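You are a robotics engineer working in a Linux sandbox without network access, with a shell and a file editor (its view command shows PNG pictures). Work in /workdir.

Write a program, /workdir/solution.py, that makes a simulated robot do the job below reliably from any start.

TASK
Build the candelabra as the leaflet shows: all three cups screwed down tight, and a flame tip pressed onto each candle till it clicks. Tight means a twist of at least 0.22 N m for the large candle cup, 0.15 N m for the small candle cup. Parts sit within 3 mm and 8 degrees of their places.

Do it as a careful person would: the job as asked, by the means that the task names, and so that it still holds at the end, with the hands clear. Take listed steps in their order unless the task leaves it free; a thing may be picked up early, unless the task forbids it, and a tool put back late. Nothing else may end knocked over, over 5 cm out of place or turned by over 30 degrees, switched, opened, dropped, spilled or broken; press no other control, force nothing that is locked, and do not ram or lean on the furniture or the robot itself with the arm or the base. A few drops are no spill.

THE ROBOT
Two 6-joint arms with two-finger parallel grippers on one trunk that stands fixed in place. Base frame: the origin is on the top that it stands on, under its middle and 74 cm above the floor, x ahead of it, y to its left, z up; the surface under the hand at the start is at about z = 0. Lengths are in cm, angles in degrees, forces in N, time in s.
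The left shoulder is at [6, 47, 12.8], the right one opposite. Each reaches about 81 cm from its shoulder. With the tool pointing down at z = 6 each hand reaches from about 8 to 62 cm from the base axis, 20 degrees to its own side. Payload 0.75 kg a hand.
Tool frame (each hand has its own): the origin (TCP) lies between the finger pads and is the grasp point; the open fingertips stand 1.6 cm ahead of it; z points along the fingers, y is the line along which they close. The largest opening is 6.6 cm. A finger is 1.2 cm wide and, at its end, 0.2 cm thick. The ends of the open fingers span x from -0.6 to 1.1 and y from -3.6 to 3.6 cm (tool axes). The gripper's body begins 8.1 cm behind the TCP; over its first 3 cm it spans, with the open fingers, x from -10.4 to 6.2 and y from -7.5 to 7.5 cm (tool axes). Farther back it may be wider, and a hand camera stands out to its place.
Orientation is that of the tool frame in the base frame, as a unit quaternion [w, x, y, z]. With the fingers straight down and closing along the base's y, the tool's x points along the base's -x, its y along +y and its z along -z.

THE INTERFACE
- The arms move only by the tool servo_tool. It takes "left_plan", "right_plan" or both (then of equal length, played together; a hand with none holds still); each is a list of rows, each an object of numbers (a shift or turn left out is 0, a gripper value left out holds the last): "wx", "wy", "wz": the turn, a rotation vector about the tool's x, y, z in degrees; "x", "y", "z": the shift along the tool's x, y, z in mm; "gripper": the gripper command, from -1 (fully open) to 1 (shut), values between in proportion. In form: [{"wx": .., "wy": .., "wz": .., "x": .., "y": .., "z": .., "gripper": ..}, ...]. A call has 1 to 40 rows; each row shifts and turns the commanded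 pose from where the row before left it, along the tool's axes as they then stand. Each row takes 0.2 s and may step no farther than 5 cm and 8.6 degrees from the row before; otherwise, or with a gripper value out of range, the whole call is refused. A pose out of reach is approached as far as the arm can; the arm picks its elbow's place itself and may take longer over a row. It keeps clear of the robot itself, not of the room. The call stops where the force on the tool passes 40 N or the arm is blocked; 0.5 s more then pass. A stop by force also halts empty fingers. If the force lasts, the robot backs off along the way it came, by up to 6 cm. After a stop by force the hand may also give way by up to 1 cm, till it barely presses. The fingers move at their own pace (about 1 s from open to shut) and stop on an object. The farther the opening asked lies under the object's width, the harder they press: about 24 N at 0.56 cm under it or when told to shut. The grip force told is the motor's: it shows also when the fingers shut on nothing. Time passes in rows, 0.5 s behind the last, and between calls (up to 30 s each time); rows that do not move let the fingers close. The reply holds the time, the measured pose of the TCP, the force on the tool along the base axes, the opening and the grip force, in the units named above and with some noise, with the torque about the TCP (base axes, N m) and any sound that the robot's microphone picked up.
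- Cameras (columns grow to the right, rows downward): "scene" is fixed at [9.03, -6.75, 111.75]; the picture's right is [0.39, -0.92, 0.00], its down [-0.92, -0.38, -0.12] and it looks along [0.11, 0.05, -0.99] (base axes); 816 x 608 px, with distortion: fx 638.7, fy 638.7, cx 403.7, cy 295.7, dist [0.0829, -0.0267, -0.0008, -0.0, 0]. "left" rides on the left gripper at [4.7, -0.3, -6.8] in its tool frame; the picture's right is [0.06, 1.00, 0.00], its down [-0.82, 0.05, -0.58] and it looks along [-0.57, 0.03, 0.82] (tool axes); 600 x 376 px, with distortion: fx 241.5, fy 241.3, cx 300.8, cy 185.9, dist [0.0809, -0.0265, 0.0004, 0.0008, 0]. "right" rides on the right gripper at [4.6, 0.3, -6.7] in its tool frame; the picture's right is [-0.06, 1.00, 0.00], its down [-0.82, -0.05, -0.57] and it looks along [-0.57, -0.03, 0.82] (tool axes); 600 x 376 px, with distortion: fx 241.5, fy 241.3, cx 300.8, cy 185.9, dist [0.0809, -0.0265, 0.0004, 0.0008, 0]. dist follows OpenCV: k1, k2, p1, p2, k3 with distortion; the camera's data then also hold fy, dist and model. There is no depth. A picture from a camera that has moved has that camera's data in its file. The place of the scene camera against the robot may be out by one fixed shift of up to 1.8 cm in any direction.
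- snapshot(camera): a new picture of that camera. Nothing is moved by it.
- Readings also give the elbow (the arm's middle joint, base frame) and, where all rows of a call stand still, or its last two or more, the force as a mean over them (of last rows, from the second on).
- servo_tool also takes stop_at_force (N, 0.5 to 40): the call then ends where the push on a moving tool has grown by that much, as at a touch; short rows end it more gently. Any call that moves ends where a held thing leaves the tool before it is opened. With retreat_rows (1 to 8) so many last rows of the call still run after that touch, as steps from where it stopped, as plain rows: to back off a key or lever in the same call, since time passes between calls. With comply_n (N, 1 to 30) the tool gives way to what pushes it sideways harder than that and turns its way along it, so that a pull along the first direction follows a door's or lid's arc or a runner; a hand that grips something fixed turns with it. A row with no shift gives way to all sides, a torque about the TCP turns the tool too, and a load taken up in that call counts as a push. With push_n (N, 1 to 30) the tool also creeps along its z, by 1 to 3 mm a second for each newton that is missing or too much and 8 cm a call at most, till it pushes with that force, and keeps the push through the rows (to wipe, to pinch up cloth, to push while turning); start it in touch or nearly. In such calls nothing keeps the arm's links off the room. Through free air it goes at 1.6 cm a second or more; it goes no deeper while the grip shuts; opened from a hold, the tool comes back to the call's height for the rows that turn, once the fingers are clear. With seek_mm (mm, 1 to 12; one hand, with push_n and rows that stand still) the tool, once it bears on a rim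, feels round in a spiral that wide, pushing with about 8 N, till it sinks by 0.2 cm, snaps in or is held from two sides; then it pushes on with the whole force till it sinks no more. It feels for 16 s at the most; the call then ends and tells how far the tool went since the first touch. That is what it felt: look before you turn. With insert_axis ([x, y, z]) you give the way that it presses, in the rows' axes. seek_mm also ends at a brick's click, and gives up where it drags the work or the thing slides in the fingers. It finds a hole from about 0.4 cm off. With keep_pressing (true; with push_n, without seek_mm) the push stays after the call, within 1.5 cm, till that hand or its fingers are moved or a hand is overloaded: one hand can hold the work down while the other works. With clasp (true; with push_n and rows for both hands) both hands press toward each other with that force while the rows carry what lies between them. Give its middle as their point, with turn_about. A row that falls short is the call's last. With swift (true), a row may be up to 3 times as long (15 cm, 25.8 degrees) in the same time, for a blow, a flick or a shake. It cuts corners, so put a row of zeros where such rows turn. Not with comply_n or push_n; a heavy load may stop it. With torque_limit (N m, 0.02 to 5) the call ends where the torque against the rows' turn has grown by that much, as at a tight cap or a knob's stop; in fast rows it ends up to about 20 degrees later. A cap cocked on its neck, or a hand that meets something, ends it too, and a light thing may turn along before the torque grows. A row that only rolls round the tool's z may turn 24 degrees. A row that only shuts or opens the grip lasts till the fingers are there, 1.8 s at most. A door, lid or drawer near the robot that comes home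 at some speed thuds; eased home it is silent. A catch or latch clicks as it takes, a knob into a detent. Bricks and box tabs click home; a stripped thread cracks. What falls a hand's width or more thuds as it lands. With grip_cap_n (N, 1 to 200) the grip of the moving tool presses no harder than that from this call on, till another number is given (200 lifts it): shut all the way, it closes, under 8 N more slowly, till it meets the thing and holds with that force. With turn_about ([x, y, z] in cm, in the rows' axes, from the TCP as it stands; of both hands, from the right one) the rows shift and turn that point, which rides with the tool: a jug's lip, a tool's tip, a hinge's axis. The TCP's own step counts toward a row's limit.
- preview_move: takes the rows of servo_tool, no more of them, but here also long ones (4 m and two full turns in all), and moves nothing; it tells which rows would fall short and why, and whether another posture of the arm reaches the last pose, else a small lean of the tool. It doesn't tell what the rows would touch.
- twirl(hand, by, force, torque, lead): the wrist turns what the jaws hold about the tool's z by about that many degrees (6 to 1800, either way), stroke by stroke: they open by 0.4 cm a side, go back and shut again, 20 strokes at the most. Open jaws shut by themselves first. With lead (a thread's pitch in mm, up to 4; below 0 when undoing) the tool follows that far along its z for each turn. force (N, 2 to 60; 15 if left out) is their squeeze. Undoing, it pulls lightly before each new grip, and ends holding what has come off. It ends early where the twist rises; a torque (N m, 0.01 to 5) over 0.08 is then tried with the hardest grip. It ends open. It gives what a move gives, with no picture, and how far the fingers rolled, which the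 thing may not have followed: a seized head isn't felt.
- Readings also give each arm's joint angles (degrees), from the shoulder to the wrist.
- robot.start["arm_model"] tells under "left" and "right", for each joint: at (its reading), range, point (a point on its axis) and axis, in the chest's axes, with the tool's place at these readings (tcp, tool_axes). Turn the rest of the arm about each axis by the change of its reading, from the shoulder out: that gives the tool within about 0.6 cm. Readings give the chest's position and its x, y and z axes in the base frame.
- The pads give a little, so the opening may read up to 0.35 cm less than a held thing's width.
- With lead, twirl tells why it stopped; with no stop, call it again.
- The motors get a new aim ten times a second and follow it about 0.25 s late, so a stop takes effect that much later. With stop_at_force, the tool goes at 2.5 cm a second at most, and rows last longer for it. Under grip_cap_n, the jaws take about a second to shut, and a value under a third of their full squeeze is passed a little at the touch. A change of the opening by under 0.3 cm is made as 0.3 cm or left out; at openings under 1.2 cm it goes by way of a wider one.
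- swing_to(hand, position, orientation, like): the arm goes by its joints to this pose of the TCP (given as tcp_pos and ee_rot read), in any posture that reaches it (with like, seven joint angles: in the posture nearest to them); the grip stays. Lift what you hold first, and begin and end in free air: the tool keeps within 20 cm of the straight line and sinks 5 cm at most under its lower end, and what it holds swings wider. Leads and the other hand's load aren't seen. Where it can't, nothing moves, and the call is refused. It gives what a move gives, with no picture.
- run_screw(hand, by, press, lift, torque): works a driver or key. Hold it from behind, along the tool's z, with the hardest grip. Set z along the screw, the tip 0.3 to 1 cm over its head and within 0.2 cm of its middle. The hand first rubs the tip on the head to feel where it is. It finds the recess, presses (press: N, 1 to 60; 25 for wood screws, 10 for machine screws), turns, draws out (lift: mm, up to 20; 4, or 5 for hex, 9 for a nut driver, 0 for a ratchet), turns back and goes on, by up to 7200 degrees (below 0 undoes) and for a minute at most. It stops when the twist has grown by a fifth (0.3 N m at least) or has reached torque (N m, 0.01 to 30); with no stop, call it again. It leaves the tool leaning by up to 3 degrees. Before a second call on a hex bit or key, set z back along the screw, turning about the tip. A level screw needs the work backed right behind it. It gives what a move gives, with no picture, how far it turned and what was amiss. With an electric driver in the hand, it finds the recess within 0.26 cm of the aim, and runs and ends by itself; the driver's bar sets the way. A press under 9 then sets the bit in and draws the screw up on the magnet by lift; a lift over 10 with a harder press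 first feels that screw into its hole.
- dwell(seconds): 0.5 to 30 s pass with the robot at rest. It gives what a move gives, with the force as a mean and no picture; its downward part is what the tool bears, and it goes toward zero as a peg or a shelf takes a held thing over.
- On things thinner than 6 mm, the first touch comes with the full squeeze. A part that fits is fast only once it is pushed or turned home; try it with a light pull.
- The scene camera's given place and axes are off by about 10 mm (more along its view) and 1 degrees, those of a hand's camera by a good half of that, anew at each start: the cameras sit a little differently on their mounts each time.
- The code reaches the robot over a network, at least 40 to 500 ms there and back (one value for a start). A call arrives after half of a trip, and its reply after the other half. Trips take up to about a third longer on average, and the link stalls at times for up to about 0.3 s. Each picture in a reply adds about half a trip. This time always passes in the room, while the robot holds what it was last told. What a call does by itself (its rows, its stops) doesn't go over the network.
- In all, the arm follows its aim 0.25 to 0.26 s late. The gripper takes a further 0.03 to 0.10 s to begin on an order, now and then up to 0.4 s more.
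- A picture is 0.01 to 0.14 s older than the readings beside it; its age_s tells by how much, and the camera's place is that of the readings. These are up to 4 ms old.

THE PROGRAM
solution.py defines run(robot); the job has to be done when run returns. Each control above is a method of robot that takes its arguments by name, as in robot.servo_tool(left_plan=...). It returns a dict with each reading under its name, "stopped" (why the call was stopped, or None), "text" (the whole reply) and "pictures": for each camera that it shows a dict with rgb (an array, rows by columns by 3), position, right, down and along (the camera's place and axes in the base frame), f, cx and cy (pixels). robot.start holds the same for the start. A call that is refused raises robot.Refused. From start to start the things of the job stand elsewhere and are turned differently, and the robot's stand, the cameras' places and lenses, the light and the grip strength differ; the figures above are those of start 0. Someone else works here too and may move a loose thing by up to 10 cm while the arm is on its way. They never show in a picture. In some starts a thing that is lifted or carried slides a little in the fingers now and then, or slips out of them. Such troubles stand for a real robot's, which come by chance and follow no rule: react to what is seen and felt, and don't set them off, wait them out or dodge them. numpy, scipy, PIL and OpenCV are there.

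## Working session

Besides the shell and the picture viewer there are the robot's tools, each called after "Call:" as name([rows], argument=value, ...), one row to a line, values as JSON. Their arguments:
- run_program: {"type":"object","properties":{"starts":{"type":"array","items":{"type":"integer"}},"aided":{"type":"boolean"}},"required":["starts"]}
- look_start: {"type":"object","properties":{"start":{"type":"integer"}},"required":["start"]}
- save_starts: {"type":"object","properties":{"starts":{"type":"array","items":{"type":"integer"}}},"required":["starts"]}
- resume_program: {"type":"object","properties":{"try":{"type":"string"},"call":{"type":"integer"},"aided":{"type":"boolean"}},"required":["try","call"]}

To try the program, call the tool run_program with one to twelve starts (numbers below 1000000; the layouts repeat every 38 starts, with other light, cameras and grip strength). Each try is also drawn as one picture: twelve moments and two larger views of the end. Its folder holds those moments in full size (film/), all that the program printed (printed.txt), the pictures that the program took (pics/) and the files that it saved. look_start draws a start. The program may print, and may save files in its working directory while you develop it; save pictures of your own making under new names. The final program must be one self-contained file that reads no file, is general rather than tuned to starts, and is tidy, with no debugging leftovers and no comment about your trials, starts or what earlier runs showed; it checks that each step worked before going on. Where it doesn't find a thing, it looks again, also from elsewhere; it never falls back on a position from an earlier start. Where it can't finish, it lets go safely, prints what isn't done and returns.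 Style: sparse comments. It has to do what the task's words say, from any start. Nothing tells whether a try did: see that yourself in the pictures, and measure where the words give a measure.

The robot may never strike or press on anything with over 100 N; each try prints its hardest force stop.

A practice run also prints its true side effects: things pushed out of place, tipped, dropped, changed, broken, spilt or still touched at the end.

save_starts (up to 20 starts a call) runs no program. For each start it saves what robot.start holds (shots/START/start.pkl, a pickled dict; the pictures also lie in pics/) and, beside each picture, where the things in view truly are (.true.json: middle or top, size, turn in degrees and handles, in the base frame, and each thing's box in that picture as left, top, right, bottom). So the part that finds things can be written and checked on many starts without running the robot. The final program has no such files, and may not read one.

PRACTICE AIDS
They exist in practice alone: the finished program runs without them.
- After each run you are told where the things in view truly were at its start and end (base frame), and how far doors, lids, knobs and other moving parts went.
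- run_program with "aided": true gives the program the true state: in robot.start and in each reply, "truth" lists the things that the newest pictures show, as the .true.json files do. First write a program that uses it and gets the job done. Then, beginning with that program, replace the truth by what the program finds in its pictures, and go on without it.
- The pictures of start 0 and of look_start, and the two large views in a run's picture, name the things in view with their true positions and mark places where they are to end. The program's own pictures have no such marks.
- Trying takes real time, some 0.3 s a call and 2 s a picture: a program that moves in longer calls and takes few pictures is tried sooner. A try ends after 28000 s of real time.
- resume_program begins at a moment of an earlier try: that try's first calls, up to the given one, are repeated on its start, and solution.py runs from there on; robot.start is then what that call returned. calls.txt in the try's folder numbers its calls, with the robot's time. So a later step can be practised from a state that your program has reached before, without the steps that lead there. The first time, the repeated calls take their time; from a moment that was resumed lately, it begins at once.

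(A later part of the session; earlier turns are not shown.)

```bash
cd /workdir; python3 -c "
import json,pickle,numpy as np
for s in range(40):
    t=json.load(open(f'shots/{s}/pics/000_scene.true.json'))['things']
    d=pickle.load(open(f'shots/{s}/start.pkl','rb'))
    f=[x for x in t if x['name']=='candelabra foot']
    print(s,'cam',d['pictures']['scene']['position'].round(),'foot',[x['centre'][:2] for x in f],'arms',[(x['centre'],x['yaw'],x['tilt']) for x in t if x['name']=='candle arm'], [x['centre'] for x in t if x['name']=='flame tip'], len(t))
"
python3 -c "
import json,numpy as np,cv2
col={'candelabra foot':(0,0,255),'vase column':(255,0,0),'column bead':(0,160,0),'arm hub':(255,0,255),'upper column':(0,160,160),'large drip pan':(100,100,100),'candle arm':(0,0,0),'small drip pan':(150,150,150),'battery candle':(200,200,0),'large candle cup':(0,120,255),'small candle cup':(120,0,120),'flame tip':(0,200,255)}
ims=[]
for s in range(40):
    t=json.load(open(f'shots/{s}/pics/000_scene.true.json'))['things']
    im=np.full((230,380,3),255,np.uint8)
    P=lambda x,y:(int(190-y*3),int(215-x*3))
    for y in (47,-47): cv2.circle(im,P(6,y),30,(200,200,200),-1)
    for x in t:
        c=x['centre']; cv2.circle(im,P(c[0],c[1]),int(x['size'][0]*1.5),col[x['name']],-1 if x['name']!='candle arm' else 1)
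    cv2.putText(im,str(s),(3,15),0,0.6,(0,0,0)); cv2.rectangle(im,(0,0),(379,229),(0,0,0))
    ims.append(im)
cv2.imwrite('v/a.png',np.vstack([np.hstack(ims[i*5:i*5+5]) for i in range(8)]))
"
```

```text
0 cam [  9.  -7. 112.] foot [[37.0, -4.0]] arms [([48.7, 13.8, 0.7], -94.0, 90), ([19.9, 35.9, 0.7], 65.0, 90)] [] 16
1 cam [  4.  -3. 110.] foot [[20.3, 17.1]] arms [([47.7, 21.1, 0.7], -92.0, 90), ([31.4, 38.8, 0.7], -126.0, 90)] [] 16
2 cam [  2.   1. 112.] foot [[14.8, -7.6]] arms [([43.6, 27.7, 0.7], -165.0, 90), ([21.9, 17.2, 0.7], 175.0, 90)] [] 16
3 cam [  9.  -3. 107.] foot [[28.1, -9.5]] arms [([16.8, 26.8, 0.7], -7.0, 90), ([44.5, 14.9, 0.7], -79.0, 90)] [] 16
4 cam [-41.  58.  57.] foot [[16.3, -2.3]] arms [([63.4, 30.3, 0.7], -151.0, 90), ([12.3, 15.2, 0.7], -4.0, 90)] [] 16
5 cam [-21.  21. 135.] foot [[42.9, -9.4]] arms [([22.4, 7.4, 0.7], 14.0, 90), ([42.6, 32.8, 0.7], 174.0, 90)] [] 16
6 cam [ -1.  18. 107.] foot [[22.1, 0.2]] arms [([45.0, 3.6, 0.7], 29.0, 90), ([52.3, 28.7, 0.7], 144.0, 90)] [] 16
7 cam [-12.   8. 137.] foot [[43.0, 3.4]] arms [([17.2, 28.2, 0.7], 28.0, 90), ([32.8, 0.0, 0.7], 130.0, 90)] [] 16
8 cam [-32. -55. 123.] foot [[18.8, 8.4]] arms [([26.8, 30.2, 0.7], 166.0, 90), ([42.2, 46.1, 0.7], 12.0, 90)] [] 16
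9 cam [-11.  27. 137.] foot [[37.8, -0.6]] arms [([24.2, 4.0, 0.7], 29.0, 90), ([28.3, 25.4, 0.7], 92.0, 90)] [[34.1, 31.5, 3.7]] 16
10 cam [  1. -11. 105.] foot [[34.4, -5.1]] arms [([44.3, 38.8, 1.5], 63.0, 29), ([42.2, 13.5, 0.7], -100.0, 90)] [] 16
11 cam [-19.   2. 104.] foot [[12.9, -3.8]] arms [([14.3, 19.6, 0.7], 126.0, 90), ([40.9, 20.9, 0.7], -70.0, 90)] [] 16
12 cam [-72. 116. 100.] foot [[10.4, -17.4]] arms [([21.3, 37.9, 0.7], -69.0, 90), ([49.1, 22.6, 0.7], -95.0, 90)] [] 16
13 cam [  5.   5. 104.] foot [[37.6, -14.3]] arms [([50.5, -0.2, 0.7], 128.0, 90), ([35.4, -4.0, 0.7], 1.0, 90)] [] 16
14 cam [-11.  -9. 100.] foot [[17.0, -17.0]] arms [([42.6, 7.1, 0.7], -82.0, 90), ([27.2, 0.8, 1.5], -155.0, 29)] [] 16
15 cam [  9. -10. 107.] foot [[37.0, -4.7]] arms [([24.1, 11.0, 0.7], -81.0, 90), ([50.3, 0.8, 0.7], 98.0, 90)] [] 16
16 cam [ -4.  -1. 100.] foot [[13.9, -7.7]] arms [([44.5, -4.3, 0.7], -98.0, 90), ([46.9, 16.1, 0.7], 130.0, 90)] [] 16
17 cam [-15. -15. 109.] foot [[14.1, -0.2]] arms [([16.0, 25.6, 0.7], 53.0, 90), ([34.3, 3.7, 0.7], 106.0, 90)] [] 16
18 cam [  5.  -6. 105.] foot [[28.2, -1.6]] arms [([10.2, 28.3, 0.7], -51.0, 90), ([35.8, 15.7, 2.7], 150.0, 72)] [] 16
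19 cam [-21.  13. 138.] foot [[29.3, 0.9]] arms [([16.4, 29.4, 0.7], 143.0, 90), ([45.0, 40.8, 0.7], -149.0, 90)] [] 16
20 cam [-10.  14. 107.] foot [[15.3, -12.9]] arms [([20.0, 3.1, 0.7], 84.0, 90), ([16.5, 29.7, 0.7], -81.0, 90)] [] 16
21 cam [  8. -13. 108.] foot [[32.1, -1.7]] arms [([25.3, 34.9, 0.7], 134.0, 90), ([55.0, 35.0, 0.7], -105.0, 90)] [] 16
22 cam [-9.  6. 99.] foot [[24.7, -4.5]] arms [([29.5, 7.1, 0.7], -7.0, 90), ([44.2, 2.8, 1.5], -31.0, 29)] [] 16
23 cam [  2. -19. 111.] foot [[19.9, -11.6]] arms [([53.3, 22.2, 0.7], 116.0, 90), ([42.6, 4.0, 1.5], 113.0, 29)] [] 16
24 cam [  4.  23. 106.] foot [[15.3, -2.2]] arms [([38.5, 9.5, 0.7], -147.0, 90), ([45.4, 34.8, 0.7], -37.0, 90)] [] 16
25 cam [  5.  -8. 106.] foot [[14.7, -3.7]] arms [([27.6, 37.3, 0.7], 127.0, 90), ([49.2, 31.2, 0.7], -96.0, 90)] [] 16
26 cam [ -9.  -7. 105.] foot [[33.8, -8.8]] arms [([52.4, 16.2, 0.7], 158.0, 90), ([48.5, -3.5, 0.7], -47.0, 90)] [] 16
27 cam [-20. -28. 130.] foot [[32.2, 2.9]] arms [([38.1, 20.7, 3.1], 155.0, 6), ([12.9, -0.5, 0.7], 101.0, 90)] [[32.8, 32.5, 3.7]] 16
28 cam [ -7. -20. 140.] foot [[40.8, -10.3]] arms [([24.0, 23.5, 0.7], -126.0, 90), ([23.8, 5.1, 0.7], -107.0, 90)] [] 16
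29 cam [ -3.   1. 105.] foot [[31.1, -4.6]] arms [([45.6, 35.8, 1.5], 31.0, 29), ([21.1, 17.6, 0.7], -52.0, 90)] [] 16
30 cam [ -5.  10. 111.] foot [[20.8, -18.7]] arms [([16.2, 28.2, 0.7], -24.0, 90), ([43.8, -9.4, 0.7], -6.0, 90)] [] 16
31 cam [  3. -30. 103.] foot [[14.7, -8.5]] arms [([39.0, 3.1, 0.7], 90.0, 90), ([44.0, -13.7, 0.7], 139.0, 90)] [] 16
32 cam [ -1.  -5. 107.] foot [[13.2, -16.8]] arms [([13.7, 30.4, 0.7], -25.0, 90), ([39.2, 17.7, 3.1], 153.0, 12)] [] 16
33 cam [ -3.  -4. 107.] foot [[39.2, 0.5]] arms [([47.7, 28.8, 0.7], 122.0, 90), ([34.7, 39.6, 1.5], 132.0, 29)] [] 16
34 cam [-15. -38. 133.] foot [[36.3, -9.1]] arms [([19.2, 17.1, 0.7], -115.0, 90), ([37.6, 31.9, 3.1], -7.0, 8)] [] 16
35 cam [ -1.   2. 100.] foot [[17.6, -5.3]] arms [([17.2, 20.5, 0.7], -89.0, 90), ([38.4, -3.9, 0.7], 5.0, 90)] [] 16
36 cam [ -37. -104.  146.] foot [[16.6, 4.3]] arms [([27.9, 28.2, 0.7], 136.0, 90), ([41.0, 31.4, 0.7], -13.0, 90)] [] 16
37 cam [  8. -29. 108.] foot [[33.4, -9.5]] arms [([47.5, 7.1, 1.5], 7.0, 29), ([24.3, 27.3, 0.7], -106.0, 90)] [] 16
38 cam [ -1.  -3. 109.] foot [[37.0, -4.0]] arms [([48.7, 13.9, 0.7], -94.0, 90), ([19.9, 35.9, 0.7], 65.0, 90)] [] 16
39 cam [-14. -20. 141.] foot [[20.3, 17.1]] arms [([47.7, 21.1, 0.7], -92.0, 90), ([31.4, 38.8, 0.7], -126.0, 90)] [] 16
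```

View /workdir/v/a.png

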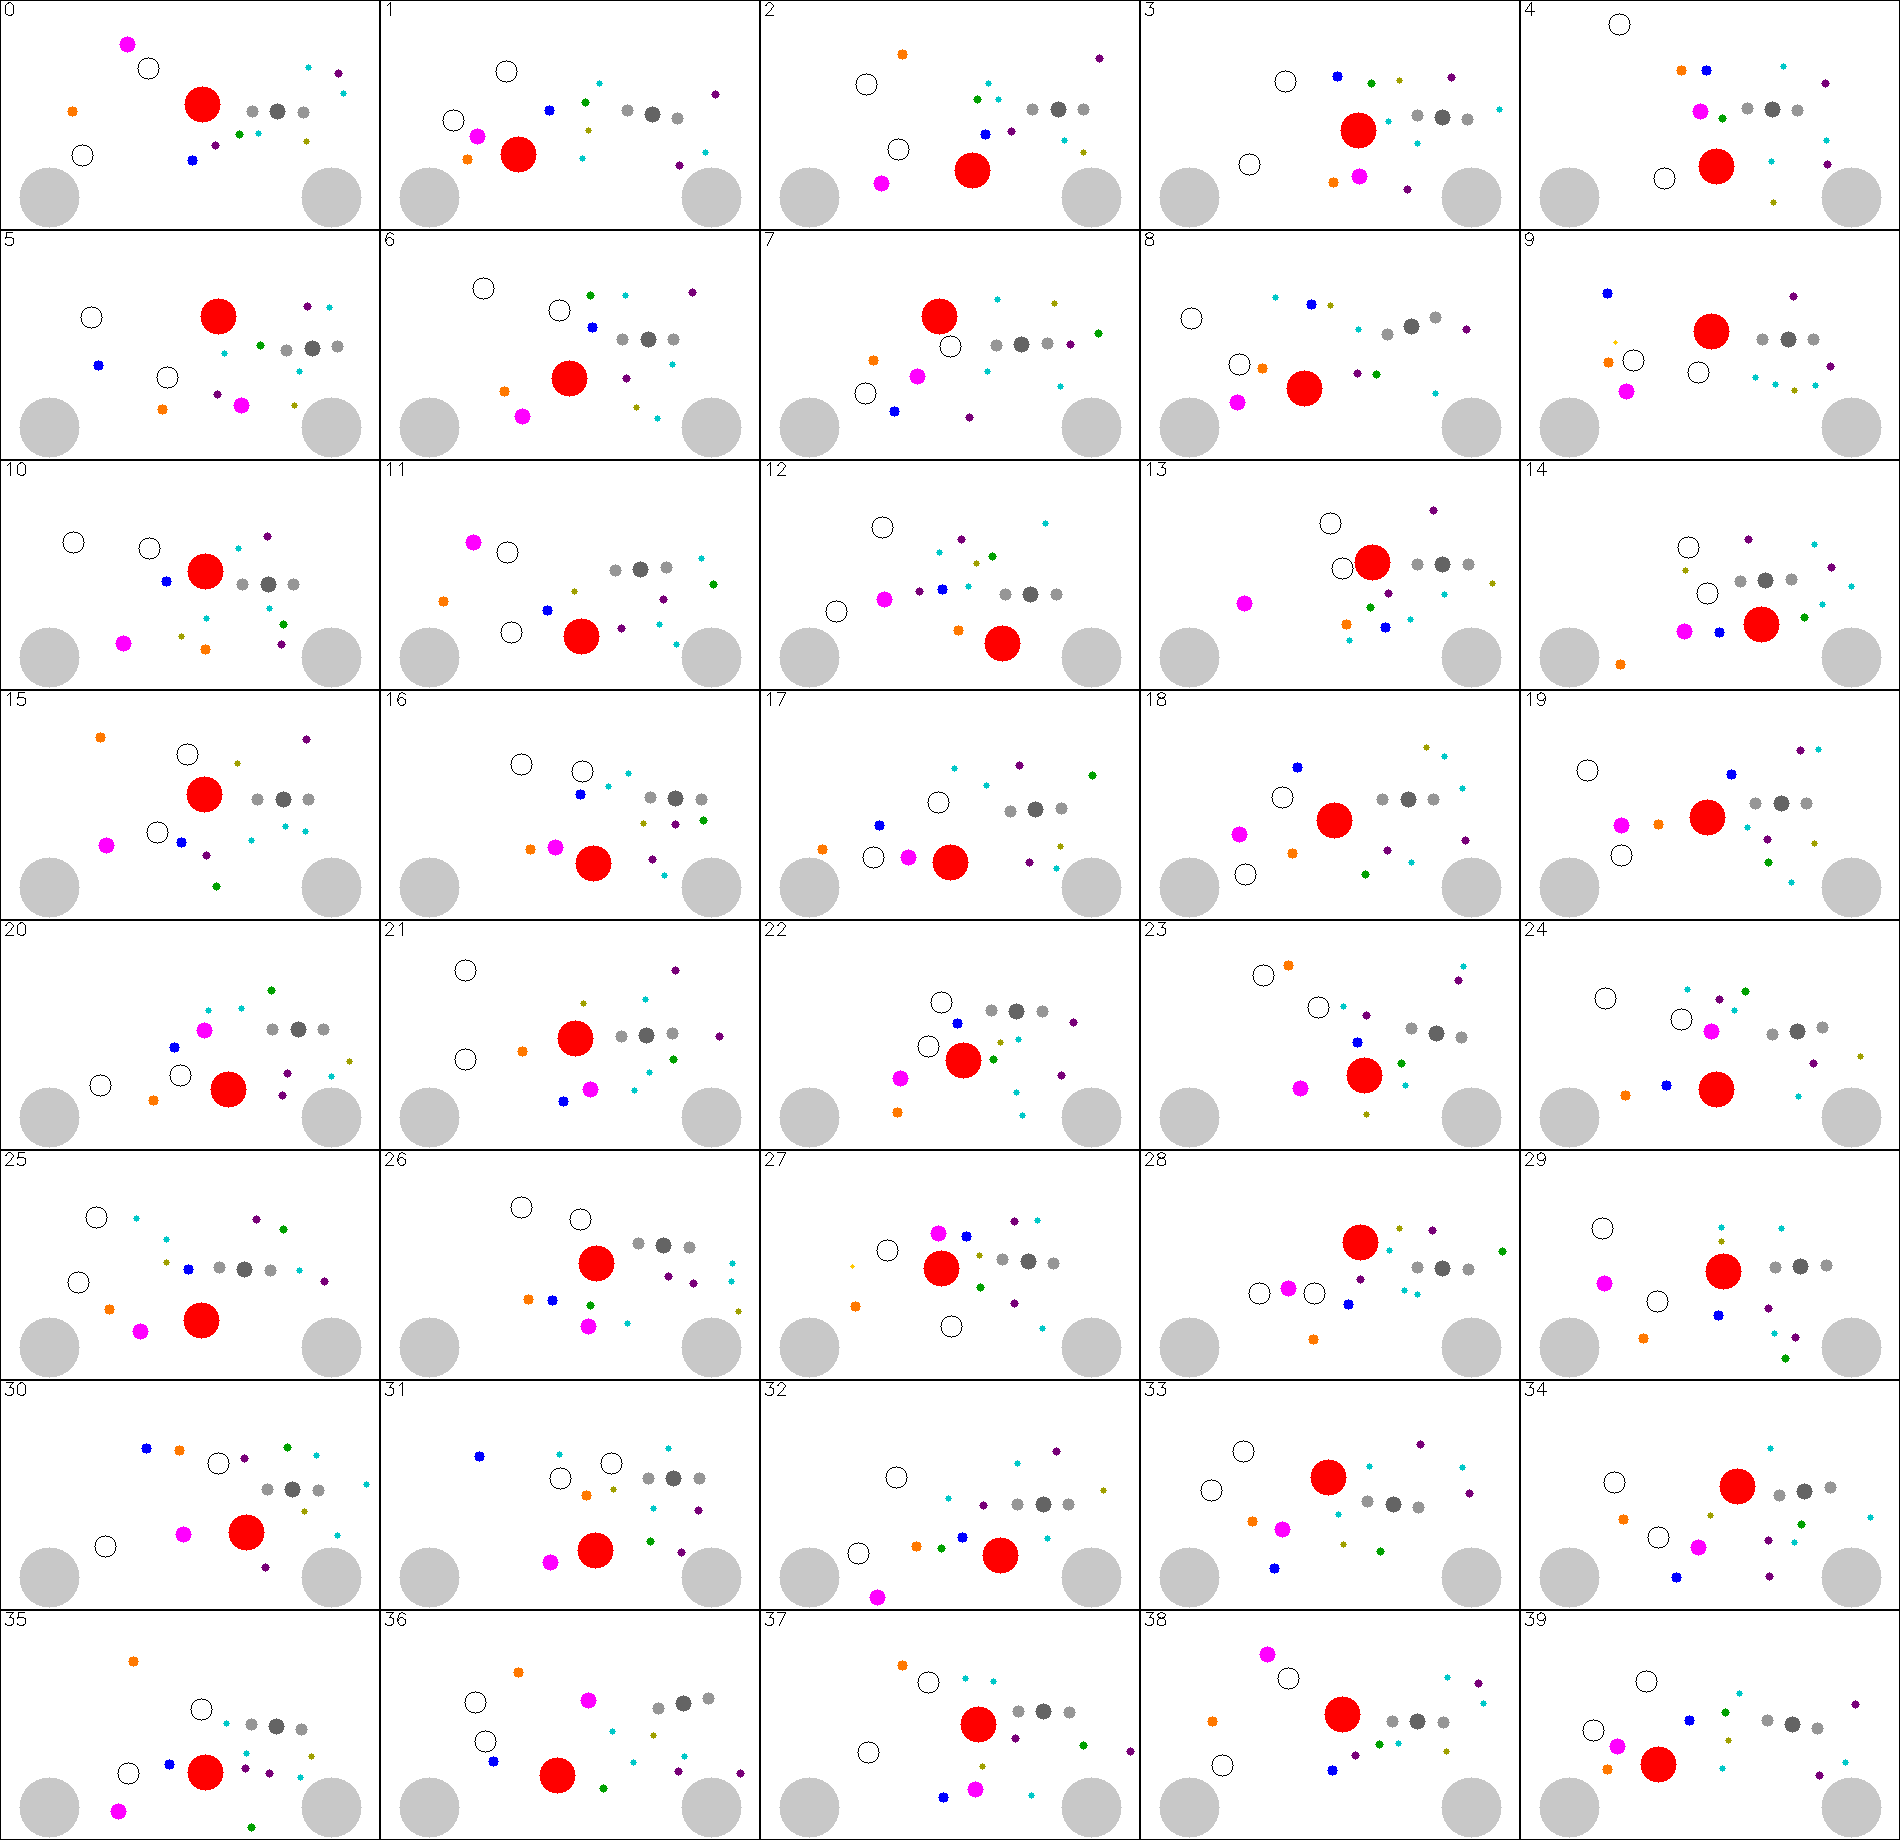

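```bash
cd /workdir; cat > solution.py <<'EOF'
import os, time, sys, inspect
import numpy as np
def run(robot):
    print(os.getcwd(), os.listdir('.'), os.path.exists('/workdir/shots'), os.cpu_count(), sys.version)
    print([a for a in dir(robot) if not a.startswith('__')])
    print(robot.start.keys())
    print(robot.start.get('truth'))
    def show(r,t):
        print('---',time.time()-t, list(r['pictures']) if 'pictures' in r else None, r['stopped']); print(r['text']); print([k for k in r])
    t=time.time(); r=robot.servo_tool(left_plan=[{'z':-20}]*3); show(r,t)
    t=time.time(); r=robot.servo_tool(left_plan=[{'z':0}]*3); show(r,t)
    t=time.time(); r=robot.servo_tool(left_plan=[{'z':0}]*3); show(r,t)
    t=time.time(); r=robot.servo_tool(left_plan=[{'z':20}]*3); show(r,t)
    t=time.time(); r=robot.servo_tool(left_plan=[{'z':-20}]*3,right_plan=[{'z':-20}]*3); show(r,t)
    t=time.time(); r=robot.snapshot(camera='left'); show(r,t)
    print(r.get('truth'))
    t=time.time(); r=robot.snapshot(camera='scene'); show(r,t)
    t=time.time(); r=robot.dwell(seconds=1); show(r,t)
    t=time.time(); r=robot.preview_move(left_plan=[{'z':-200},{'wy':90}]); show(r,t)
    t=time.time(); r=robot.swing_to(hand='left',position=[30,40,25],orientation=[0,0,1,0]); show(r,t)
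    t=time.time(); r=robot.twirl(hand='left',by=200); show(r,t)
EOF
```

```text
(no output)
```

Call:
run_program(starts=[1], aided=true)

```text
start 1: the program ran to its end; ended at 15 s after 11 calls; force stops 0; side effects: none; picture: runs/004_start1/film.png
truly, at the start (base frame, cm): candelabra foot middle [20.3, 17.1, 9.9], turned -38.0 degrees; vase column middle [34.8, 6.8, 2.4], turned 163.0 degrees; column bead middle [37.4, -5.3, 1.0], turned 92.0 degrees; arm hub middle [26.3, 30.7, 1.4], turned -95.0 degrees; upper column middle [28.1, -6.1, 2.8], turned 28.0 degrees; large drip pan middle [33.5, -27.4, 2.6], turned -99.0 degrees; candle arm middle [47.7, 21.1, 0.7], turned -92.0 degrees; small drip pan middle [32.2, -35.8, 2.6], turned -99.0 degrees; candle arm middle [31.4, 38.8, 0.7], turned -126.0 degrees; small drip pan middle [34.9, -19.0, 2.6], turned -99.0 degrees; battery candle middle [20.8, -45.3, 3.4], turned -49.0 degrees; battery candle middle [18.9, -4.0, 3.4], turned 133.0 degrees; battery candle middle [43.8, -9.8, 3.4], turned -94.0 degrees; large candle cup middle [18.6, 34.3, 1.7], turned -178.0 degrees; small candle cup middle [16.4, -36.4, 1.7], turned -132.0 degrees; small candle cup middle [40.1, -48.6, 1.7], turned 87.0 degrees
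truly, at the end (base frame, cm): candelabra foot middle [20.3, 17.1, 9.9], turned -38.0 degrees; vase column middle [34.8, 6.8, 2.4], turned 163.0 degrees; column bead middle [37.4, -5.3, 1.0], turned 92.0 degrees; arm hub middle [26.3, 30.7, 1.4], turned -95.0 degrees; upper column middle [28.1, -6.1, 2.8], turned 28.0 degrees; large drip pan middle [33.5, -27.4, 2.6], turned -99.0 degrees; candle arm middle [47.7, 21.1, 0.7], turned -92.0 degrees; small drip pan middle [32.2, -35.8, 2.6], turned -99.0 degrees; candle arm middle [31.4, 38.8, 0.7], turned -126.0 degrees; small drip pan middle [34.9, -19.0, 2.6], turned -99.0 degrees; battery candle middle [20.8, -45.3, 3.4], turned -49.0 degrees; battery candle middle [18.9, -4.0, 3.4], turned 133.0 degrees; battery candle middle [43.8, -9.8, 3.4], turned -94.0 degrees; large candle cup middle [18.6, 34.3, 1.7], turned -178.0 degrees; small candle cup middle [16.4, -36.4, 1.7], turned -132.0 degrees; small candle cup middle [40.1, -48.6, 1.7], turned 87.0 degrees
ext', 'left hand would fall short', 'truth', 'pictures']
--- 0.5359244346618652 [] None
time: 10.7
left_tcp_pos: [30.13, 39.87, 24.63]
left_ee_rot: [-0.009, 0.0, 1.0, 0.003]
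left_force: [6.1, -3.9, 3.9]
left_wrist_torque: [-0.03, 0.09, 0.09]
left_gripper_width: 6.59
left_grasp_force: 0.0
left_joint angles: [16.4, -19.5, 0.0, 106.6, 0.0, 94.1, 16.4]
left_elbow: [1.79, 48.19, 43.1]
right_tcp_pos: [39.42, -46.98, 26.02]
right_ee_rot: [-0.011, -0.001, 1.0, -0.001]
right_force: [-2.5, -0.1, -2.1]
right_wrist_torque: [0.0, -0.03, -0.06]
right_gripper_width: 6.59
right_grasp_force: 0.1
right_joint angles: [0.1, -3.7, 0.0, 88.2, -0.1, 96.8, 0.0]
right_elbow: [10.0, -47.02, 43.08]
chest position: [-0.0, -0.0, 12.8]
chest axes: [[1.0, 0.0, 0.0], [0.0, 1.0, 0.0], [0.0, 0.0, 1.0]]
['stopped', 'text', 'time', 'left_tcp_pos', 'left_ee_rot', 'left_force', 'left_wrist_torque', 'left_gripper_width', 'left_grasp_force', 'left_joint angles', 'left_elbow', 'right_tcp_pos', 'right_ee_rot', 'right_force', 'right_wrist_torque', 'right_gripper_width', 'right_grasp_force', 'right_joint angles', 'right_elbow', 'chest position', 'chest axes', 'truth', 'pictures']
--- 1.6269316673278809 [] the jaws are shut, and hold nothing
time: 15.3
left_tcp_pos: [30.0, 39.94, 24.56]
left_ee_rot: [-0.008, 0.0, 1.0, 0.001]
left_force: [1.0, -1.7, 0.5]
left_mean force: [1.49, -1.56, 0.99]
left_wrist_torque: [0.08, -0.11, 0.09]
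left_gripper_width: 0.0
left_grasp_force: 20.7
left_joint angles: [16.3, -19.9, 0.0, 107.1, 0.2, 93.8, 16.3]
left_elbow: [1.61, 48.29, 43.0]
right_tcp_pos: [39.43, -46.98, 26.04]
right_ee_rot: [-0.011, 0.0, 1.0, -0.001]
right_force: [-2.4, 0.1, -0.9]
right_mean force: [-1.77, 0.21, -1.5]
right_wrist_torque: [-0.02, -0.02, -0.05]
right_gripper_width: 6.59
right_grasp_force: 0.0
right_joint angles: [0.1, -3.7, 0.0, 88.1, -0.1, 96.8, 0.0]
right_elbow: [10.0, -47.02, 43.08]
chest position: [-0.0, -0.0, 12.8]
chest axes: [[1.0, 0.0, 0.0], [0.0, 1.0, 0.0], [0.0, 0.0, 1.0]]
fingers rolled: 0.0
strokes: 0
stopped: the jaws are shut, and hold nothing
['stopped', 'text', 'time', 'left_tcp_pos', 'left_ee_rot', 'left_force', 'left_mean force', 'left_wrist_torque', 'left_gripper_width', 'left_grasp_force', 'left_joint angles', 'left_elbow', 'right_tcp_pos', 'right_ee_rot', 'right_force', 'right_mean force', 'right_wrist_torque', 'right_gripper_width', 'right_grasp_force', 'right_joint angles', 'right_elbow', 'chest position', 'chest axes', 'fingers rolled', 'strokes', 'truth', 'pictures']
```

```bash
cd /workdir; ls -R runs/004_start1 | head -50; cat runs/004_start1/calls.txt; grep -v -E "elbow|chest|^right_(force|wrist|grip|grasp|joint|mean)|^\['stopped|left_gr" runs/004_start1/printed.txt | cut -c1-600
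```

```text
runs/004_start1:
calls.txt
film
film.png
pics
printed.txt
solution.py

runs/004_start1/film:
00_0s.png
01_0s.png
02_5s.png
03_5s.png
04_5s.png
05_7s.png
06_7s.png
07_15s.png
08_15s.png
09_15s.png
10_15s.png
11_15s.png

runs/004_start1/pics:
000_left.json
000_left.png
000_right.json
000_right.png
000_scene.json
000_scene.png
007_left.json
007_left.png
008_scene.json
008_scene.png
1 1.2 s servo_tool
2 2.6 s servo_tool
3 3.9 s servo_tool
4 5.2 s servo_tool
5 6.5 s servo_tool
6 6.8 s snapshot
7 7.1 s snapshot
8 8.9 s dwell
9 9.1 s preview_move
10 10.7 s swing_to
11 15.3 s twirl
/workdir/runs/004_start1 ['.link', 'solution.py', 'printed.txt', 'pics'] True 2 3.13.15 (main, Aug  5 2026, 12:25:43) [GCC 15.3.0]
['Refused', '_answer', '_n', 'start']
[{'name': 'candelabra foot', 'centre': [20.3, 17.1, 9.9], 'size': [12.0, 12.0, 19.7], 'yaw': -38.0, 'tilt': 0, 'foot_top_z': [0.0, 19.7]}, {'name': 'vase column', 'centre': [34.8, 6.8, 2.4], 'size': [3.8, 3.8, 4.8], 'yaw': 163.0, 'tilt': 0, 'foot_top_z': [0.0, 4.8]}, {'name': 'column bead', 'centre': [37.4, -5.3, 1.0], 'size': [3.2, 3.2, 2.0], 'yaw': 92.0, 'tilt': 0, 'foot_top_z': [0.0, 2.0]}, {'name': 'arm hub', 'centre': [26.3, 30.7, 1.4], 'size': [5.4, 5.4, 2.8], 'yaw': -95.0, 'tilt': 0, 'foot_top_z': [0.0, 2.8]}, {'name': 'upper column', 'centre': [28.1, -6.1, 2.8], 'size': [2.2, 2.2, 5.6]
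--- 0.7813067436218262 [] None
time: 1.2
left_tcp_pos: [29.39, 29.82, 34.92]
left_ee_rot: [-0.007, 0.001, 1.0, 0.006]
left_force: [-5.0, 3.8, -7.2]
left_wrist_torque: [0.0, -0.07, 0.06]
left_joint angles: [36.3, -8.0, 0.0, 75.4, -0.1, 113.7, 36.2]
right_tcp_pos: [39.51, -46.96, 20.24]
right_ee_rot: [-0.01, -0.001, 1.0, -0.001]
left joints allow a turn about the tool's z of: [210.0, -130.0]
--- 0.507620096206665 [] None
time: 2.6
left_tcp_pos: [29.41, 29.82, 35.01]
left_ee_rot: [-0.007, 0.001, 1.0, 0.006]
left_force: [-5.9, 3.5, -6.9]
left_mean force: [-6.24, 3.52, -7.48]
left_wrist_torque: [-0.06, -0.12, 0.07]
left_joint angles: [36.3, -7.9, 0.0, 75.1, -0.1, 113.9, 36.2]
right_tcp_pos: [39.52, -46.96, 20.24]
right_ee_rot: [-0.01, -0.001, 1.0, -0.001]
left joints allow a turn about the tool's z of: [210.0, -130.0]
--- 0.44225120544433594 [] None
time: 3.9
left_tcp_pos: [29.42, 29.82, 35.03]
left_ee_rot: [-0.007, 0.001, 1.0, 0.006]
left_force: [-5.8, 3.4, -6.5]
left_mean force: [-5.83, 3.43, -7.1]
left_wrist_torque: [0.0, -0.12, 0.06]
left_joint angles: [36.3, -7.9, 0.0, 75.1, -0.1, 113.9, 36.2]
right_tcp_pos: [39.52, -46.96, 20.25]
right_ee_rot: [-0.01, -0.001, 1.0, -0.001]
left joints allow a turn about the tool's z of: [210.0, -130.0]
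--- 0.46441006660461426 [] None
time: 5.2
left_tcp_pos: [29.59, 29.71, 29.15]
left_ee_rot: [-0.009, 0.0, 1.0, 0.007]
left_force: [6.3, -5.0, 4.7]
left_wrist_torque: [0.06, 0.01, 0.08]
left_joint angles: [36.2, -10.7, 0.0, 89.7, 0.0, 102.3, 36.2]
right_tcp_pos: [39.53, -46.96, 20.25]
right_ee_rot: [-0.01, -0.001, 1.0, -0.001]
left joints allow a turn about the tool's z of: [210.0, -130.0]
--- 1.0830910205841064 [] None
time: 6.5
left_tcp_pos: [29.45, 29.83, 35.01]
left_ee_rot: [-0.007, 0.001, 1.0, 0.006]
left_force: [-5.9, 3.0, -6.9]
left_wrist_torque: [0.03, -0.03, 0.03]
left_joint angles: [36.3, -7.9, 0.0, 75.0, -0.1, 113.9, 36.2]
right_tcp_pos: [39.4, -46.96, 25.94]
right_ee_rot: [-0.012, -0.001, 1.0, -0.001]
left joints allow a turn about the tool's z of: [210.0, -130.0]
right joints allow a turn about the tool's z of: [170.0, -170.0]
--- 0.6089632511138916 ['left'] None
taken
[{'name': 'candelabra foot', 'centre': [20.3, 17.1, 9.9], 'size': [12.0, 12.0, 19.7], 'yaw': -38.0, 'tilt': 0, 'foot_top_z': [0.0, 19.7]}, {'name': 'vase column', 'centre': [34.8, 6.8, 2.4], 'size': [3.8, 3.8, 4.8], 'yaw': 163.0, 'tilt': 0, 'foot_top_z': [0.0, 4.8]}, {'name': 'column bead', 'centre': [37.4, -5.3, 1.0], 'size': [3.2, 3.2, 2.0], 'yaw': 92.0, 'tilt': 0, 'foot_top_z': [0.0, 2.0]}, {'name': 'arm hub', 'centre': [26.3, 30.7, 1.4], 'size': [5.4, 5.4, 2.8], 'yaw': -95.0, 'tilt': 0, 'foot_top_z': [0.0, 2.8]}, {'name': 'upper column', 'centre': [28.1, -6.1, 2.8], 'size': [2.2, 2.2, 5.6]
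--- 0.9764425754547119 ['scene'] None
taken
--- 0.5920517444610596 [] None
time: 8.9
left_tcp_pos: [29.45, 29.82, 35.07]
left_ee_rot: [-0.007, 0.001, 1.0, 0.006]
left_force: [-4.8, 3.9, -6.6]
left_mean force: [-5.92, 3.22, -7.14]
left_wrist_torque: [-0.02, -0.1, 0.07]
left_joint angles: [36.3, -7.8, 0.0, 74.8, 0.0, 114.0, 36.1]
right_tcp_pos: [39.4, -46.98, 26.0]
right_ee_rot: [-0.011, -0.001, 1.0, -0.001]
--- 0.18310022354125977 [] None
left hand would fall short: row 1, 2 (row 1: joint 5 at its end (1 is at the shoulder); short by 15.1 cm and 0.0 degrees; no clear posture reaches the last pose from here; it does with the tool turned by [0.0, 21.0, 21.0] degrees about the base axes)
--- 0.5359244346618652 [] None
time: 10.7
left_tcp_pos: [30.13, 39.87, 24.63]
left_ee_rot: [-0.009, 0.0, 1.0, 0.003]
left_force: [6.1, -3.9, 3.9]
left_wrist_torque: [-0.03, 0.09, 0.09]
left_joint angles: [16.4, -19.5, 0.0, 106.6, 0.0, 94.1, 16.4]
right_tcp_pos: [39.42, -46.98, 26.02]
right_ee_rot: [-0.011, -0.001, 1.0, -0.001]
--- 1.6269316673278809 [] the jaws are shut, and hold nothing
time: 15.3
left_tcp_pos: [30.0, 39.94, 24.56]
left_ee_rot: [-0.008, 0.0, 1.0, 0.001]
left_force: [1.0, -1.7, 0.5]
left_mean force: [1.49, -1.56, 0.99]
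left_wrist_torque: [0.08, -0.11, 0.09]
left_joint angles: [16.3, -19.9, 0.0, 107.1, 0.2, 93.8, 16.3]
right_tcp_pos: [39.43, -46.98, 26.04]
right_ee_rot: [-0.011, 0.0, 1.0, -0.001]
fingers rolled: 0.0
strokes: 0
stopped: the jaws are shut, and hold nothing
```

View /workdir/runs/004_start1/film.png

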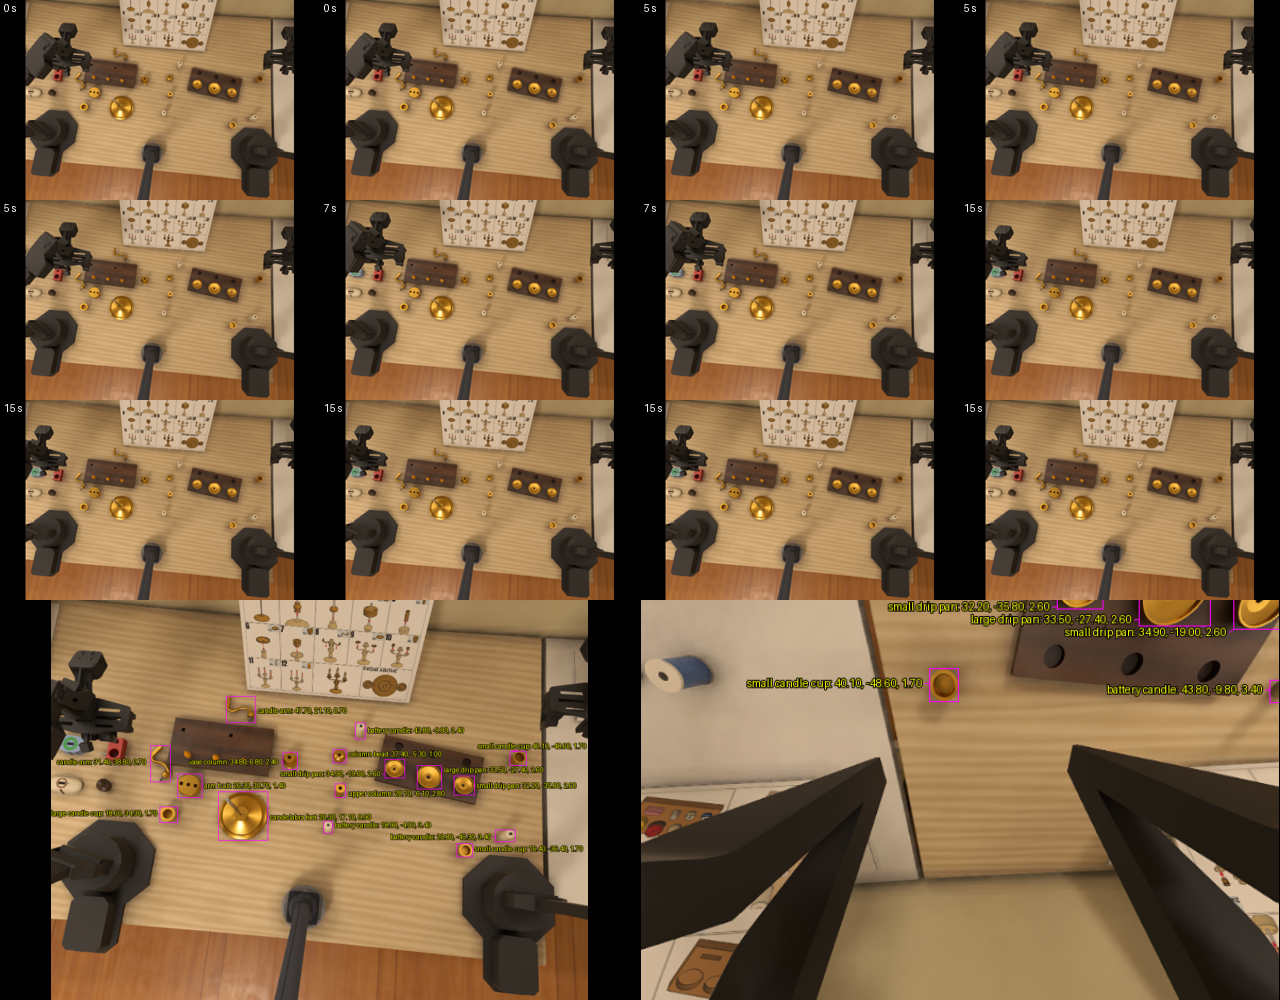

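```bash
cd /workdir; mkdir -p dev; cat > dev/lib.py <<'EOF'
import numpy as np, pickle, cv2
from scipy.spatial.transform import Rotation as Rot
SIDE={'left':1,'right':-1}
LO=np.array([-175,-104,2,-175,-105,-175.]); HI=np.array([175,70,178,175,126,175.])
def Rz(a):
    a=np.radians(a);c,s=np.cos(a),np.sin(a);return np.array([[c,-s,0],[s,c,0],[0,0,1]])
def Ry(a):
    a=np.radians(a);c,s=np.cos(a),np.sin(a);return np.array([[c,0,s],[0,1,0],[-s,0,c]])
def Rx(a):
    a=np.radians(a);c,s=np.cos(a),np.sin(a);return np.array([[1,0,0],[0,c,-s],[0,s,c]])
def rv(v): return Rot.from_rotvec(v,degrees=True).as_matrix()
def lg(R): return Rot.from_matrix(R).as_rotvec(degrees=True)
def shoulder(h): return np.array([6,47.*SIDE[h],12.8])
def fk(h,q):
    s=-SIDE[h]
    R=Rz(s*q[0])@Ry(q[1]); e=shoulder(h)+R@[6,0,30]
    R=R@Ry(q[2]); w=e+R@[0,0,30]
    R=R@Rz(s*q[3])@Ry(q[4])@Rz(s*q[5])
    return w+R@[0,0,20],R
def wrap(a): return (a+180)%360-180
def ik(h,p,R,flip=False):
    s=-SIDE[h]; w=p-20*R[:,2]-shoulder(h)
    a=np.degrees(np.arctan2(w[1],w[0])); r=np.hypot(w[0],w[1]); d=np.linalg.norm(w); L=np.hypot(6,30)
    c=(d*d-L*L-900)/(60*L)
    if abs(c)>1: return None
    b=np.arccos(c); u=np.arctan2(r,w[2])-np.arctan2(30*np.sin(b),L+30*np.cos(b))
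    q2=np.degrees(u-np.arctan2(6,30)); q3=np.degrees(b+np.arctan2(6,30))
    M=(Rz(a)@Ry(q2+q3)).T@R
    q5=np.degrees(np.arccos(np.clip(M[2,2],-1,1))); q4=np.degrees(np.arctan2(M[1,2],M[0,2])); q6=np.degrees(np.arctan2(M[2,1],-M[2,0]))
    if flip: q4,q5,q6=wrap(q4+180),-q5,wrap(q6+180)
    return np.array([s*a,q2,q3,s*q4,q5,s*q6])
def ok(q,m=2): return q is not None and np.all(q>LO+m) and np.all(q<HI-m)
def orient(az,tilt=0,roll=0): return Rz(az)@Ry(180-tilt)@Rz(roll)
def quat2R(q): return Rot.from_quat([q[1],q[2],q[3],q[0]]).as_matrix()
CAMP={'left':np.array([4.7,-.3,-6.8]),'right':np.array([4.6,.3,-6.7])}
class Bot:
    def __init__(s,robot):
        s.r=robot; s.last=robot.start; s.cmd={h:s.pose(h) for h in SIDE}; s.log=[]; s.truth=robot.start.get('truth')
    def pose(s,h): return np.array(s.last[h+'_tcp_pos']),quat2R(s.last[h+'_ee_rot'])
    def q(s,h): return np.delete(np.array(s.last[h+'_joint angles']),2)
    def call(s,name,**k):
        r=getattr(s.r,name)(**k)
        if 'left_tcp_pos' in r: s.last=r
        if r.get('truth'): s.truth=r['truth']
        if r['stopped']: print('STOP',name,r['stopped'])
        if 'sound' in r: print('SOUND',r['sound'])
        return r
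    def rows(s,h,poses):
        p,R=s.cmd[h]; out=[]
        for p1,R1 in poses:
            d=R.T@(p1-p)*10; w=lg(R.T@R1)
            out.append(dict(zip(('x','y','z','wx','wy','wz'),map(float,(*d,*w))))); p,R=p1,R1
        return out
    def follow(s,h,poses,**k):
        for i in range(0,len(poses),40):
            c=poses[i:i+40]
            r=s.call('servo_tool',**{h+'_plan':s.rows(h,c)},**k); s.cmd[h]=c[-1]
            if r['stopped']: s.cmd[h]=s.pose(h); return r
        return r
    def line(s,h,p,R=None,step=3,ang=7,hold=1,**k):
        p0,R0=s.cmd[h]; p=np.array(p,float); R=R0 if R is None else R; w=lg(R0.T@R)
        n=int(max(1,np.ceil(np.linalg.norm(p-p0)/step),np.ceil(np.linalg.norm(w)/ang)))
        return s.follow(h,[(p0+(p-p0)*t,R0@rv(w*t)) for t in np.arange(1,n+1)/n]+[(p,R)]*hold,**k)
    def joint(s,h,p,R,hold=1):
        q0=ik(h,*s.cmd[h]); q1=ik(h,np.array(p,float),R)
        assert ok(q1),(p,q1)
        n=1
        while True:
            P=[fk(h,q0+(q1-q0)*t) for t in np.arange(0,n+1)/n]
            if all(np.linalg.norm(a[0]-b[0])<4 and np.linalg.norm(lg(a[1].T@b[1]))<8 for a,b in zip(P,P[1:])): break
            n+=1
        return s.follow(h,P[1:]+[P[-1]]*hold)
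    def grip(s,h,w,n=2,**k):
        return s.call('servo_tool',**{h+'_plan':[{'gripper':float(np.clip(1-2*w/6.6,-1,1))}]+[{}]*n},**k)
    def snap(s,c,tag=''):
        r=s.call('snapshot',camera=c); p=r['pictures'][c]
        s.log.append(dict(cam=c,tag=tag,pic=p,state={k:v for k,v in s.last.items() if k not in('pictures','text')},truth=r.get('truth'),cmd=dict(s.cmd)))
        return p
    def save(s): pickle.dump(s.log,open('log.pkl','wb'))
    def thing(s,n,i=0): return [t for t in s.truth if t['name']==n][i]
    def view(s,h,target,az,tilt,dist,up=15):
        R=orient(az,tilt); d=R@Ry(-35+up)@[0,0,1]
        return np.array(target)-d*dist-R@CAMP[h],R
EOF
cat > solution.py <<'EOF'
import sys; sys.path.insert(0,'/workdir/dev')
from lib import *
def run(robot):
    b=Bot(robot)
    for h in SIDE:
        p,R=fk(h,b.q(h)); print(p-b.pose(h)[0],lg(R.T@b.pose(h)[1]),ik(h,*b.pose(h))-b.q(h))
    def az(h,p): d=np.array(p)-shoulder(h); return np.degrees(np.arctan2(d[1],d[0]))
    def tour(h,items):
        for name,c,views in items:
            for k,(da,tilt,dist) in enumerate(views):
                p,R=b.view(h,c,az(h,c)+da,tilt,dist,10)
                if not ok(ik(h,p,R)): print('no',name,k); continue
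                if k==0:
                    p0,R0=b.cmd[h]; b.line(h,[p0[0],p0[1],max(p0[2],14)])
                    b.joint(h,[p[0],p[1],14],R)
                b.line(h,p,R,hold=2); b.snap(h,name)
                print(name,k,(b.pose(h)[0]-p).round(2),lg(R.T@b.pose(h)[1]).round(2))
    V=[(0,-15,13),(0,10,11),(0,35,11)]
    tour('right',[('scup',[40.1,-48.6,1.7],V),('pans',[33.5,-27.4,2.6],[(0,-15,13),(0,10,12),(0,30,13)]),('candle',[43.8,-9.8,4],[(0,0,14),(0,20,12),(0,40,12)]),('bead',[37.4,-5.3,1],[(0,0,13),(0,20,13)]),('upper',[28.1,-6.1,3],[(0,0,13),(0,20,12),(0,45,11)])])
    b.line('right',[25,-20,20])
    p,R=b.view('right',[62,0,14],az('right',[62,0,14])-15,30,27,10); b.joint('right',p,R,hold=2); b.snap('right','leaflet')
    b.joint('right',[30,-40,22],orient(0))
    b.line('left',[31,40,20])
    tour('left',[('arm2',[31.4,38.8,.7],[(0,-15,13),(0,10,11),(0,30,12)]),('arm1',[47.7,21.1,.7],[(0,-15,13),(0,10,11),(0,25,12)]),('flame',[34,24,3.5],[(0,0,12),(0,20,10),(0,35,10)]),('vase',[34.8,6.8,2.4],[(0,0,13),(0,25,12),(0,40,12)])])
    b.line('left',[34,22,16])
    tour('left',[('hub',[26.3,30.7,1.4],[(20,-15,13),(20,10,12),(20,25,12)])])
    b.snap('scene')
    b.save()
EOF
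```

```text
(no output)
```

Call:
run_program(starts=[1], aided=true)

```text
start 1: the program ran to its end; ended at 111 s after 85 calls; force stops 0; side effects: none; picture: runs/005_start1/film.png
truly, at the start (base frame, cm): candelabra foot middle [20.3, 17.1, 9.9], turned -38.0 degrees; vase column middle [34.8, 6.8, 2.4], turned 163.0 degrees; column bead middle [37.4, -5.3, 1.0], turned 92.0 degrees; arm hub middle [26.3, 30.7, 1.4], turned -95.0 degrees; upper column middle [28.1, -6.1, 2.8], turned 28.0 degrees; large drip pan middle [33.5, -27.4, 2.6], turned -99.0 degrees; candle arm middle [47.7, 21.1, 0.7], turned -92.0 degrees; small drip pan middle [32.2, -35.8, 2.6], turned -99.0 degrees; candle arm middle [31.4, 38.8, 0.7], turned -126.0 degrees; small drip pan middle [34.9, -19.0, 2.6], turned -99.0 degrees; battery candle middle [20.8, -45.3, 3.4], turned -49.0 degrees; battery candle middle [18.9, -4.0, 3.4], turned 133.0 degrees; battery candle middle [43.8, -9.8, 3.4], turned -94.0 degrees; large candle cup middle [18.6, 34.3, 1.7], turned -178.0 degrees; small candle cup middle [16.4, -36.4, 1.7], turned -132.0 degrees; small candle cup middle [40.1, -48.6, 1.7], turned 87.0 degrees
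truly, at the end (base frame, cm): candelabra foot middle [20.3, 17.1, 9.9], turned -38.0 degrees; vase column middle [34.8, 6.8, 2.4], turned 163.0 degrees; column bead middle [37.4, -5.3, 1.0], turned 92.0 degrees; arm hub middle [26.3, 30.7, 1.4], turned -95.0 degrees; upper column middle [28.1, -6.1, 2.8], turned 28.0 degrees; large drip pan middle [33.5, -27.4, 2.6], turned -99.0 degrees; candle arm middle [47.7, 21.1, 0.7], turned -91.0 degrees; small drip pan middle [32.2, -35.8, 2.6], turned -99.0 degrees; candle arm middle [31.4, 38.8, 0.7], turned -126.0 degrees; small drip pan middle [34.9, -19.0, 2.6], turned -99.0 degrees; battery candle middle [20.8, -45.3, 3.4], turned -49.0 degrees; battery candle middle [18.9, -4.0, 3.4], turned 133.0 degrees; battery candle middle [43.8, -9.8, 3.4], turned -94.0 degrees; large candle cup middle [18.6, 34.3, 1.7], turned -178.0 degrees; small candle cup middle [16.4, -36.4, 1.7], turned -132.0 degrees; small candle cup middle [40.1, -48.6, 1.7], turned 87.0 degrees
[ 0.01139742 -0.05003537 -0.04079552] [-0.03638529 -0.08436825 -0.10076056] [-0.01155213 -0.08831242  0.00821211 -0.08119801  0.03354983  0.07238833]
[ 0.01441025 -0.01628782 -0.02910861] [ 0.0140257   0.04597239 -0.00569387] [ 0.03584037 -0.00212698 -0.05282081 -0.01334306  0.10099029  0.03107272]
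scup 0 [0.31 0.18 0.57] [ 0.   -1.09 -0.15]
scup 1 [ 0.12  0.27 -0.02] [-0.14  0.36 -0.37]
scup 2 [ 0.19  0.1  -0.03] [ 0.09 -0.06 -0.07]
pans 0 [ 0.35 -0.02  0.32] [ 0.58 -0.7   0.25]
pans 1 [ 0.24 -0.03 -0.23] [ 0.66  0.34 -0.21]
pans 2 [ 0.03  0.05 -0.15] [ 0.43  0.27 -0.79]
candle 0 [ 0.3  -0.09  0.07] [ 0.79 -0.42 -0.02]
candle 1 [ 0.14 -0.16 -1.18] [ 0.8   1.19 -0.41]
candle 2 [-0.07  0.03 -1.02] [ 0.35  1.2  -0.45]
bead 0 [ 0.18 -0.03 -0.02] [ 0.87 -0.21  0.04]
bead 1 [ 0.   -0.23 -1.22] [ 0.57  1.68 -0.52]
upper 0 [ 0.21 -0.13 -0.07] [ 0.98 -0.08 -0.23]
upper 1 [ 0.08 -0.16 -1.02] [ 0.94  1.44 -0.52]
upper 2 [ 0.23 -0.15 -0.86] [ 0.41  1.31 -0.97]
arm2 0 [ 0.45 -0.02  0.33] [ 0.3  -0.74 -0.24]
arm2 1 [ 0.17 -0.13 -0.01] [ 0.18  0.1  -0.  ]
arm2 2 [ 0.18 -0.26  0.08] [ 0.42  0.   -0.13]
arm1 0 [ 0.18 -0.04  0.27] [ 0.15 -0.23  0.  ]
arm1 1 [ 0.01 -0.03 -0.76] [ 0.08  1.14 -0.18]
arm1 2 [-0.12 -0.05 -0.67] [0.18 1.19 0.02]
flame 0 [ 0.34 -0.02  0.47] [-0.02 -0.72  0.01]
flame 1 [ 0.13  0.07 -0.1 ] [-0.18  0.38  0.  ]
flame 2 [ 0.06 -0.11 -0.05] [ 0.26  0.38 -0.3 ]
vase 0 [ 0.2  -0.02  0.34] [-0.36 -0.2   0.29]
vase 1 [-0.05  0.14 -0.68] [-0.12  0.93  0.19]
vase 2 [ 0.04  0.12 -0.55] [-0.39  0.98  0.3 ]
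hub 0 [ 0.06 -0.23  0.23] [ 0.05 -0.57  0.04]
hub 1 [0.19 0.03 0.05] [0.12 0.1  0.17]
hub 2 [0.09 0.1  0.07] [-0.19 -0.15 -0.08]
```

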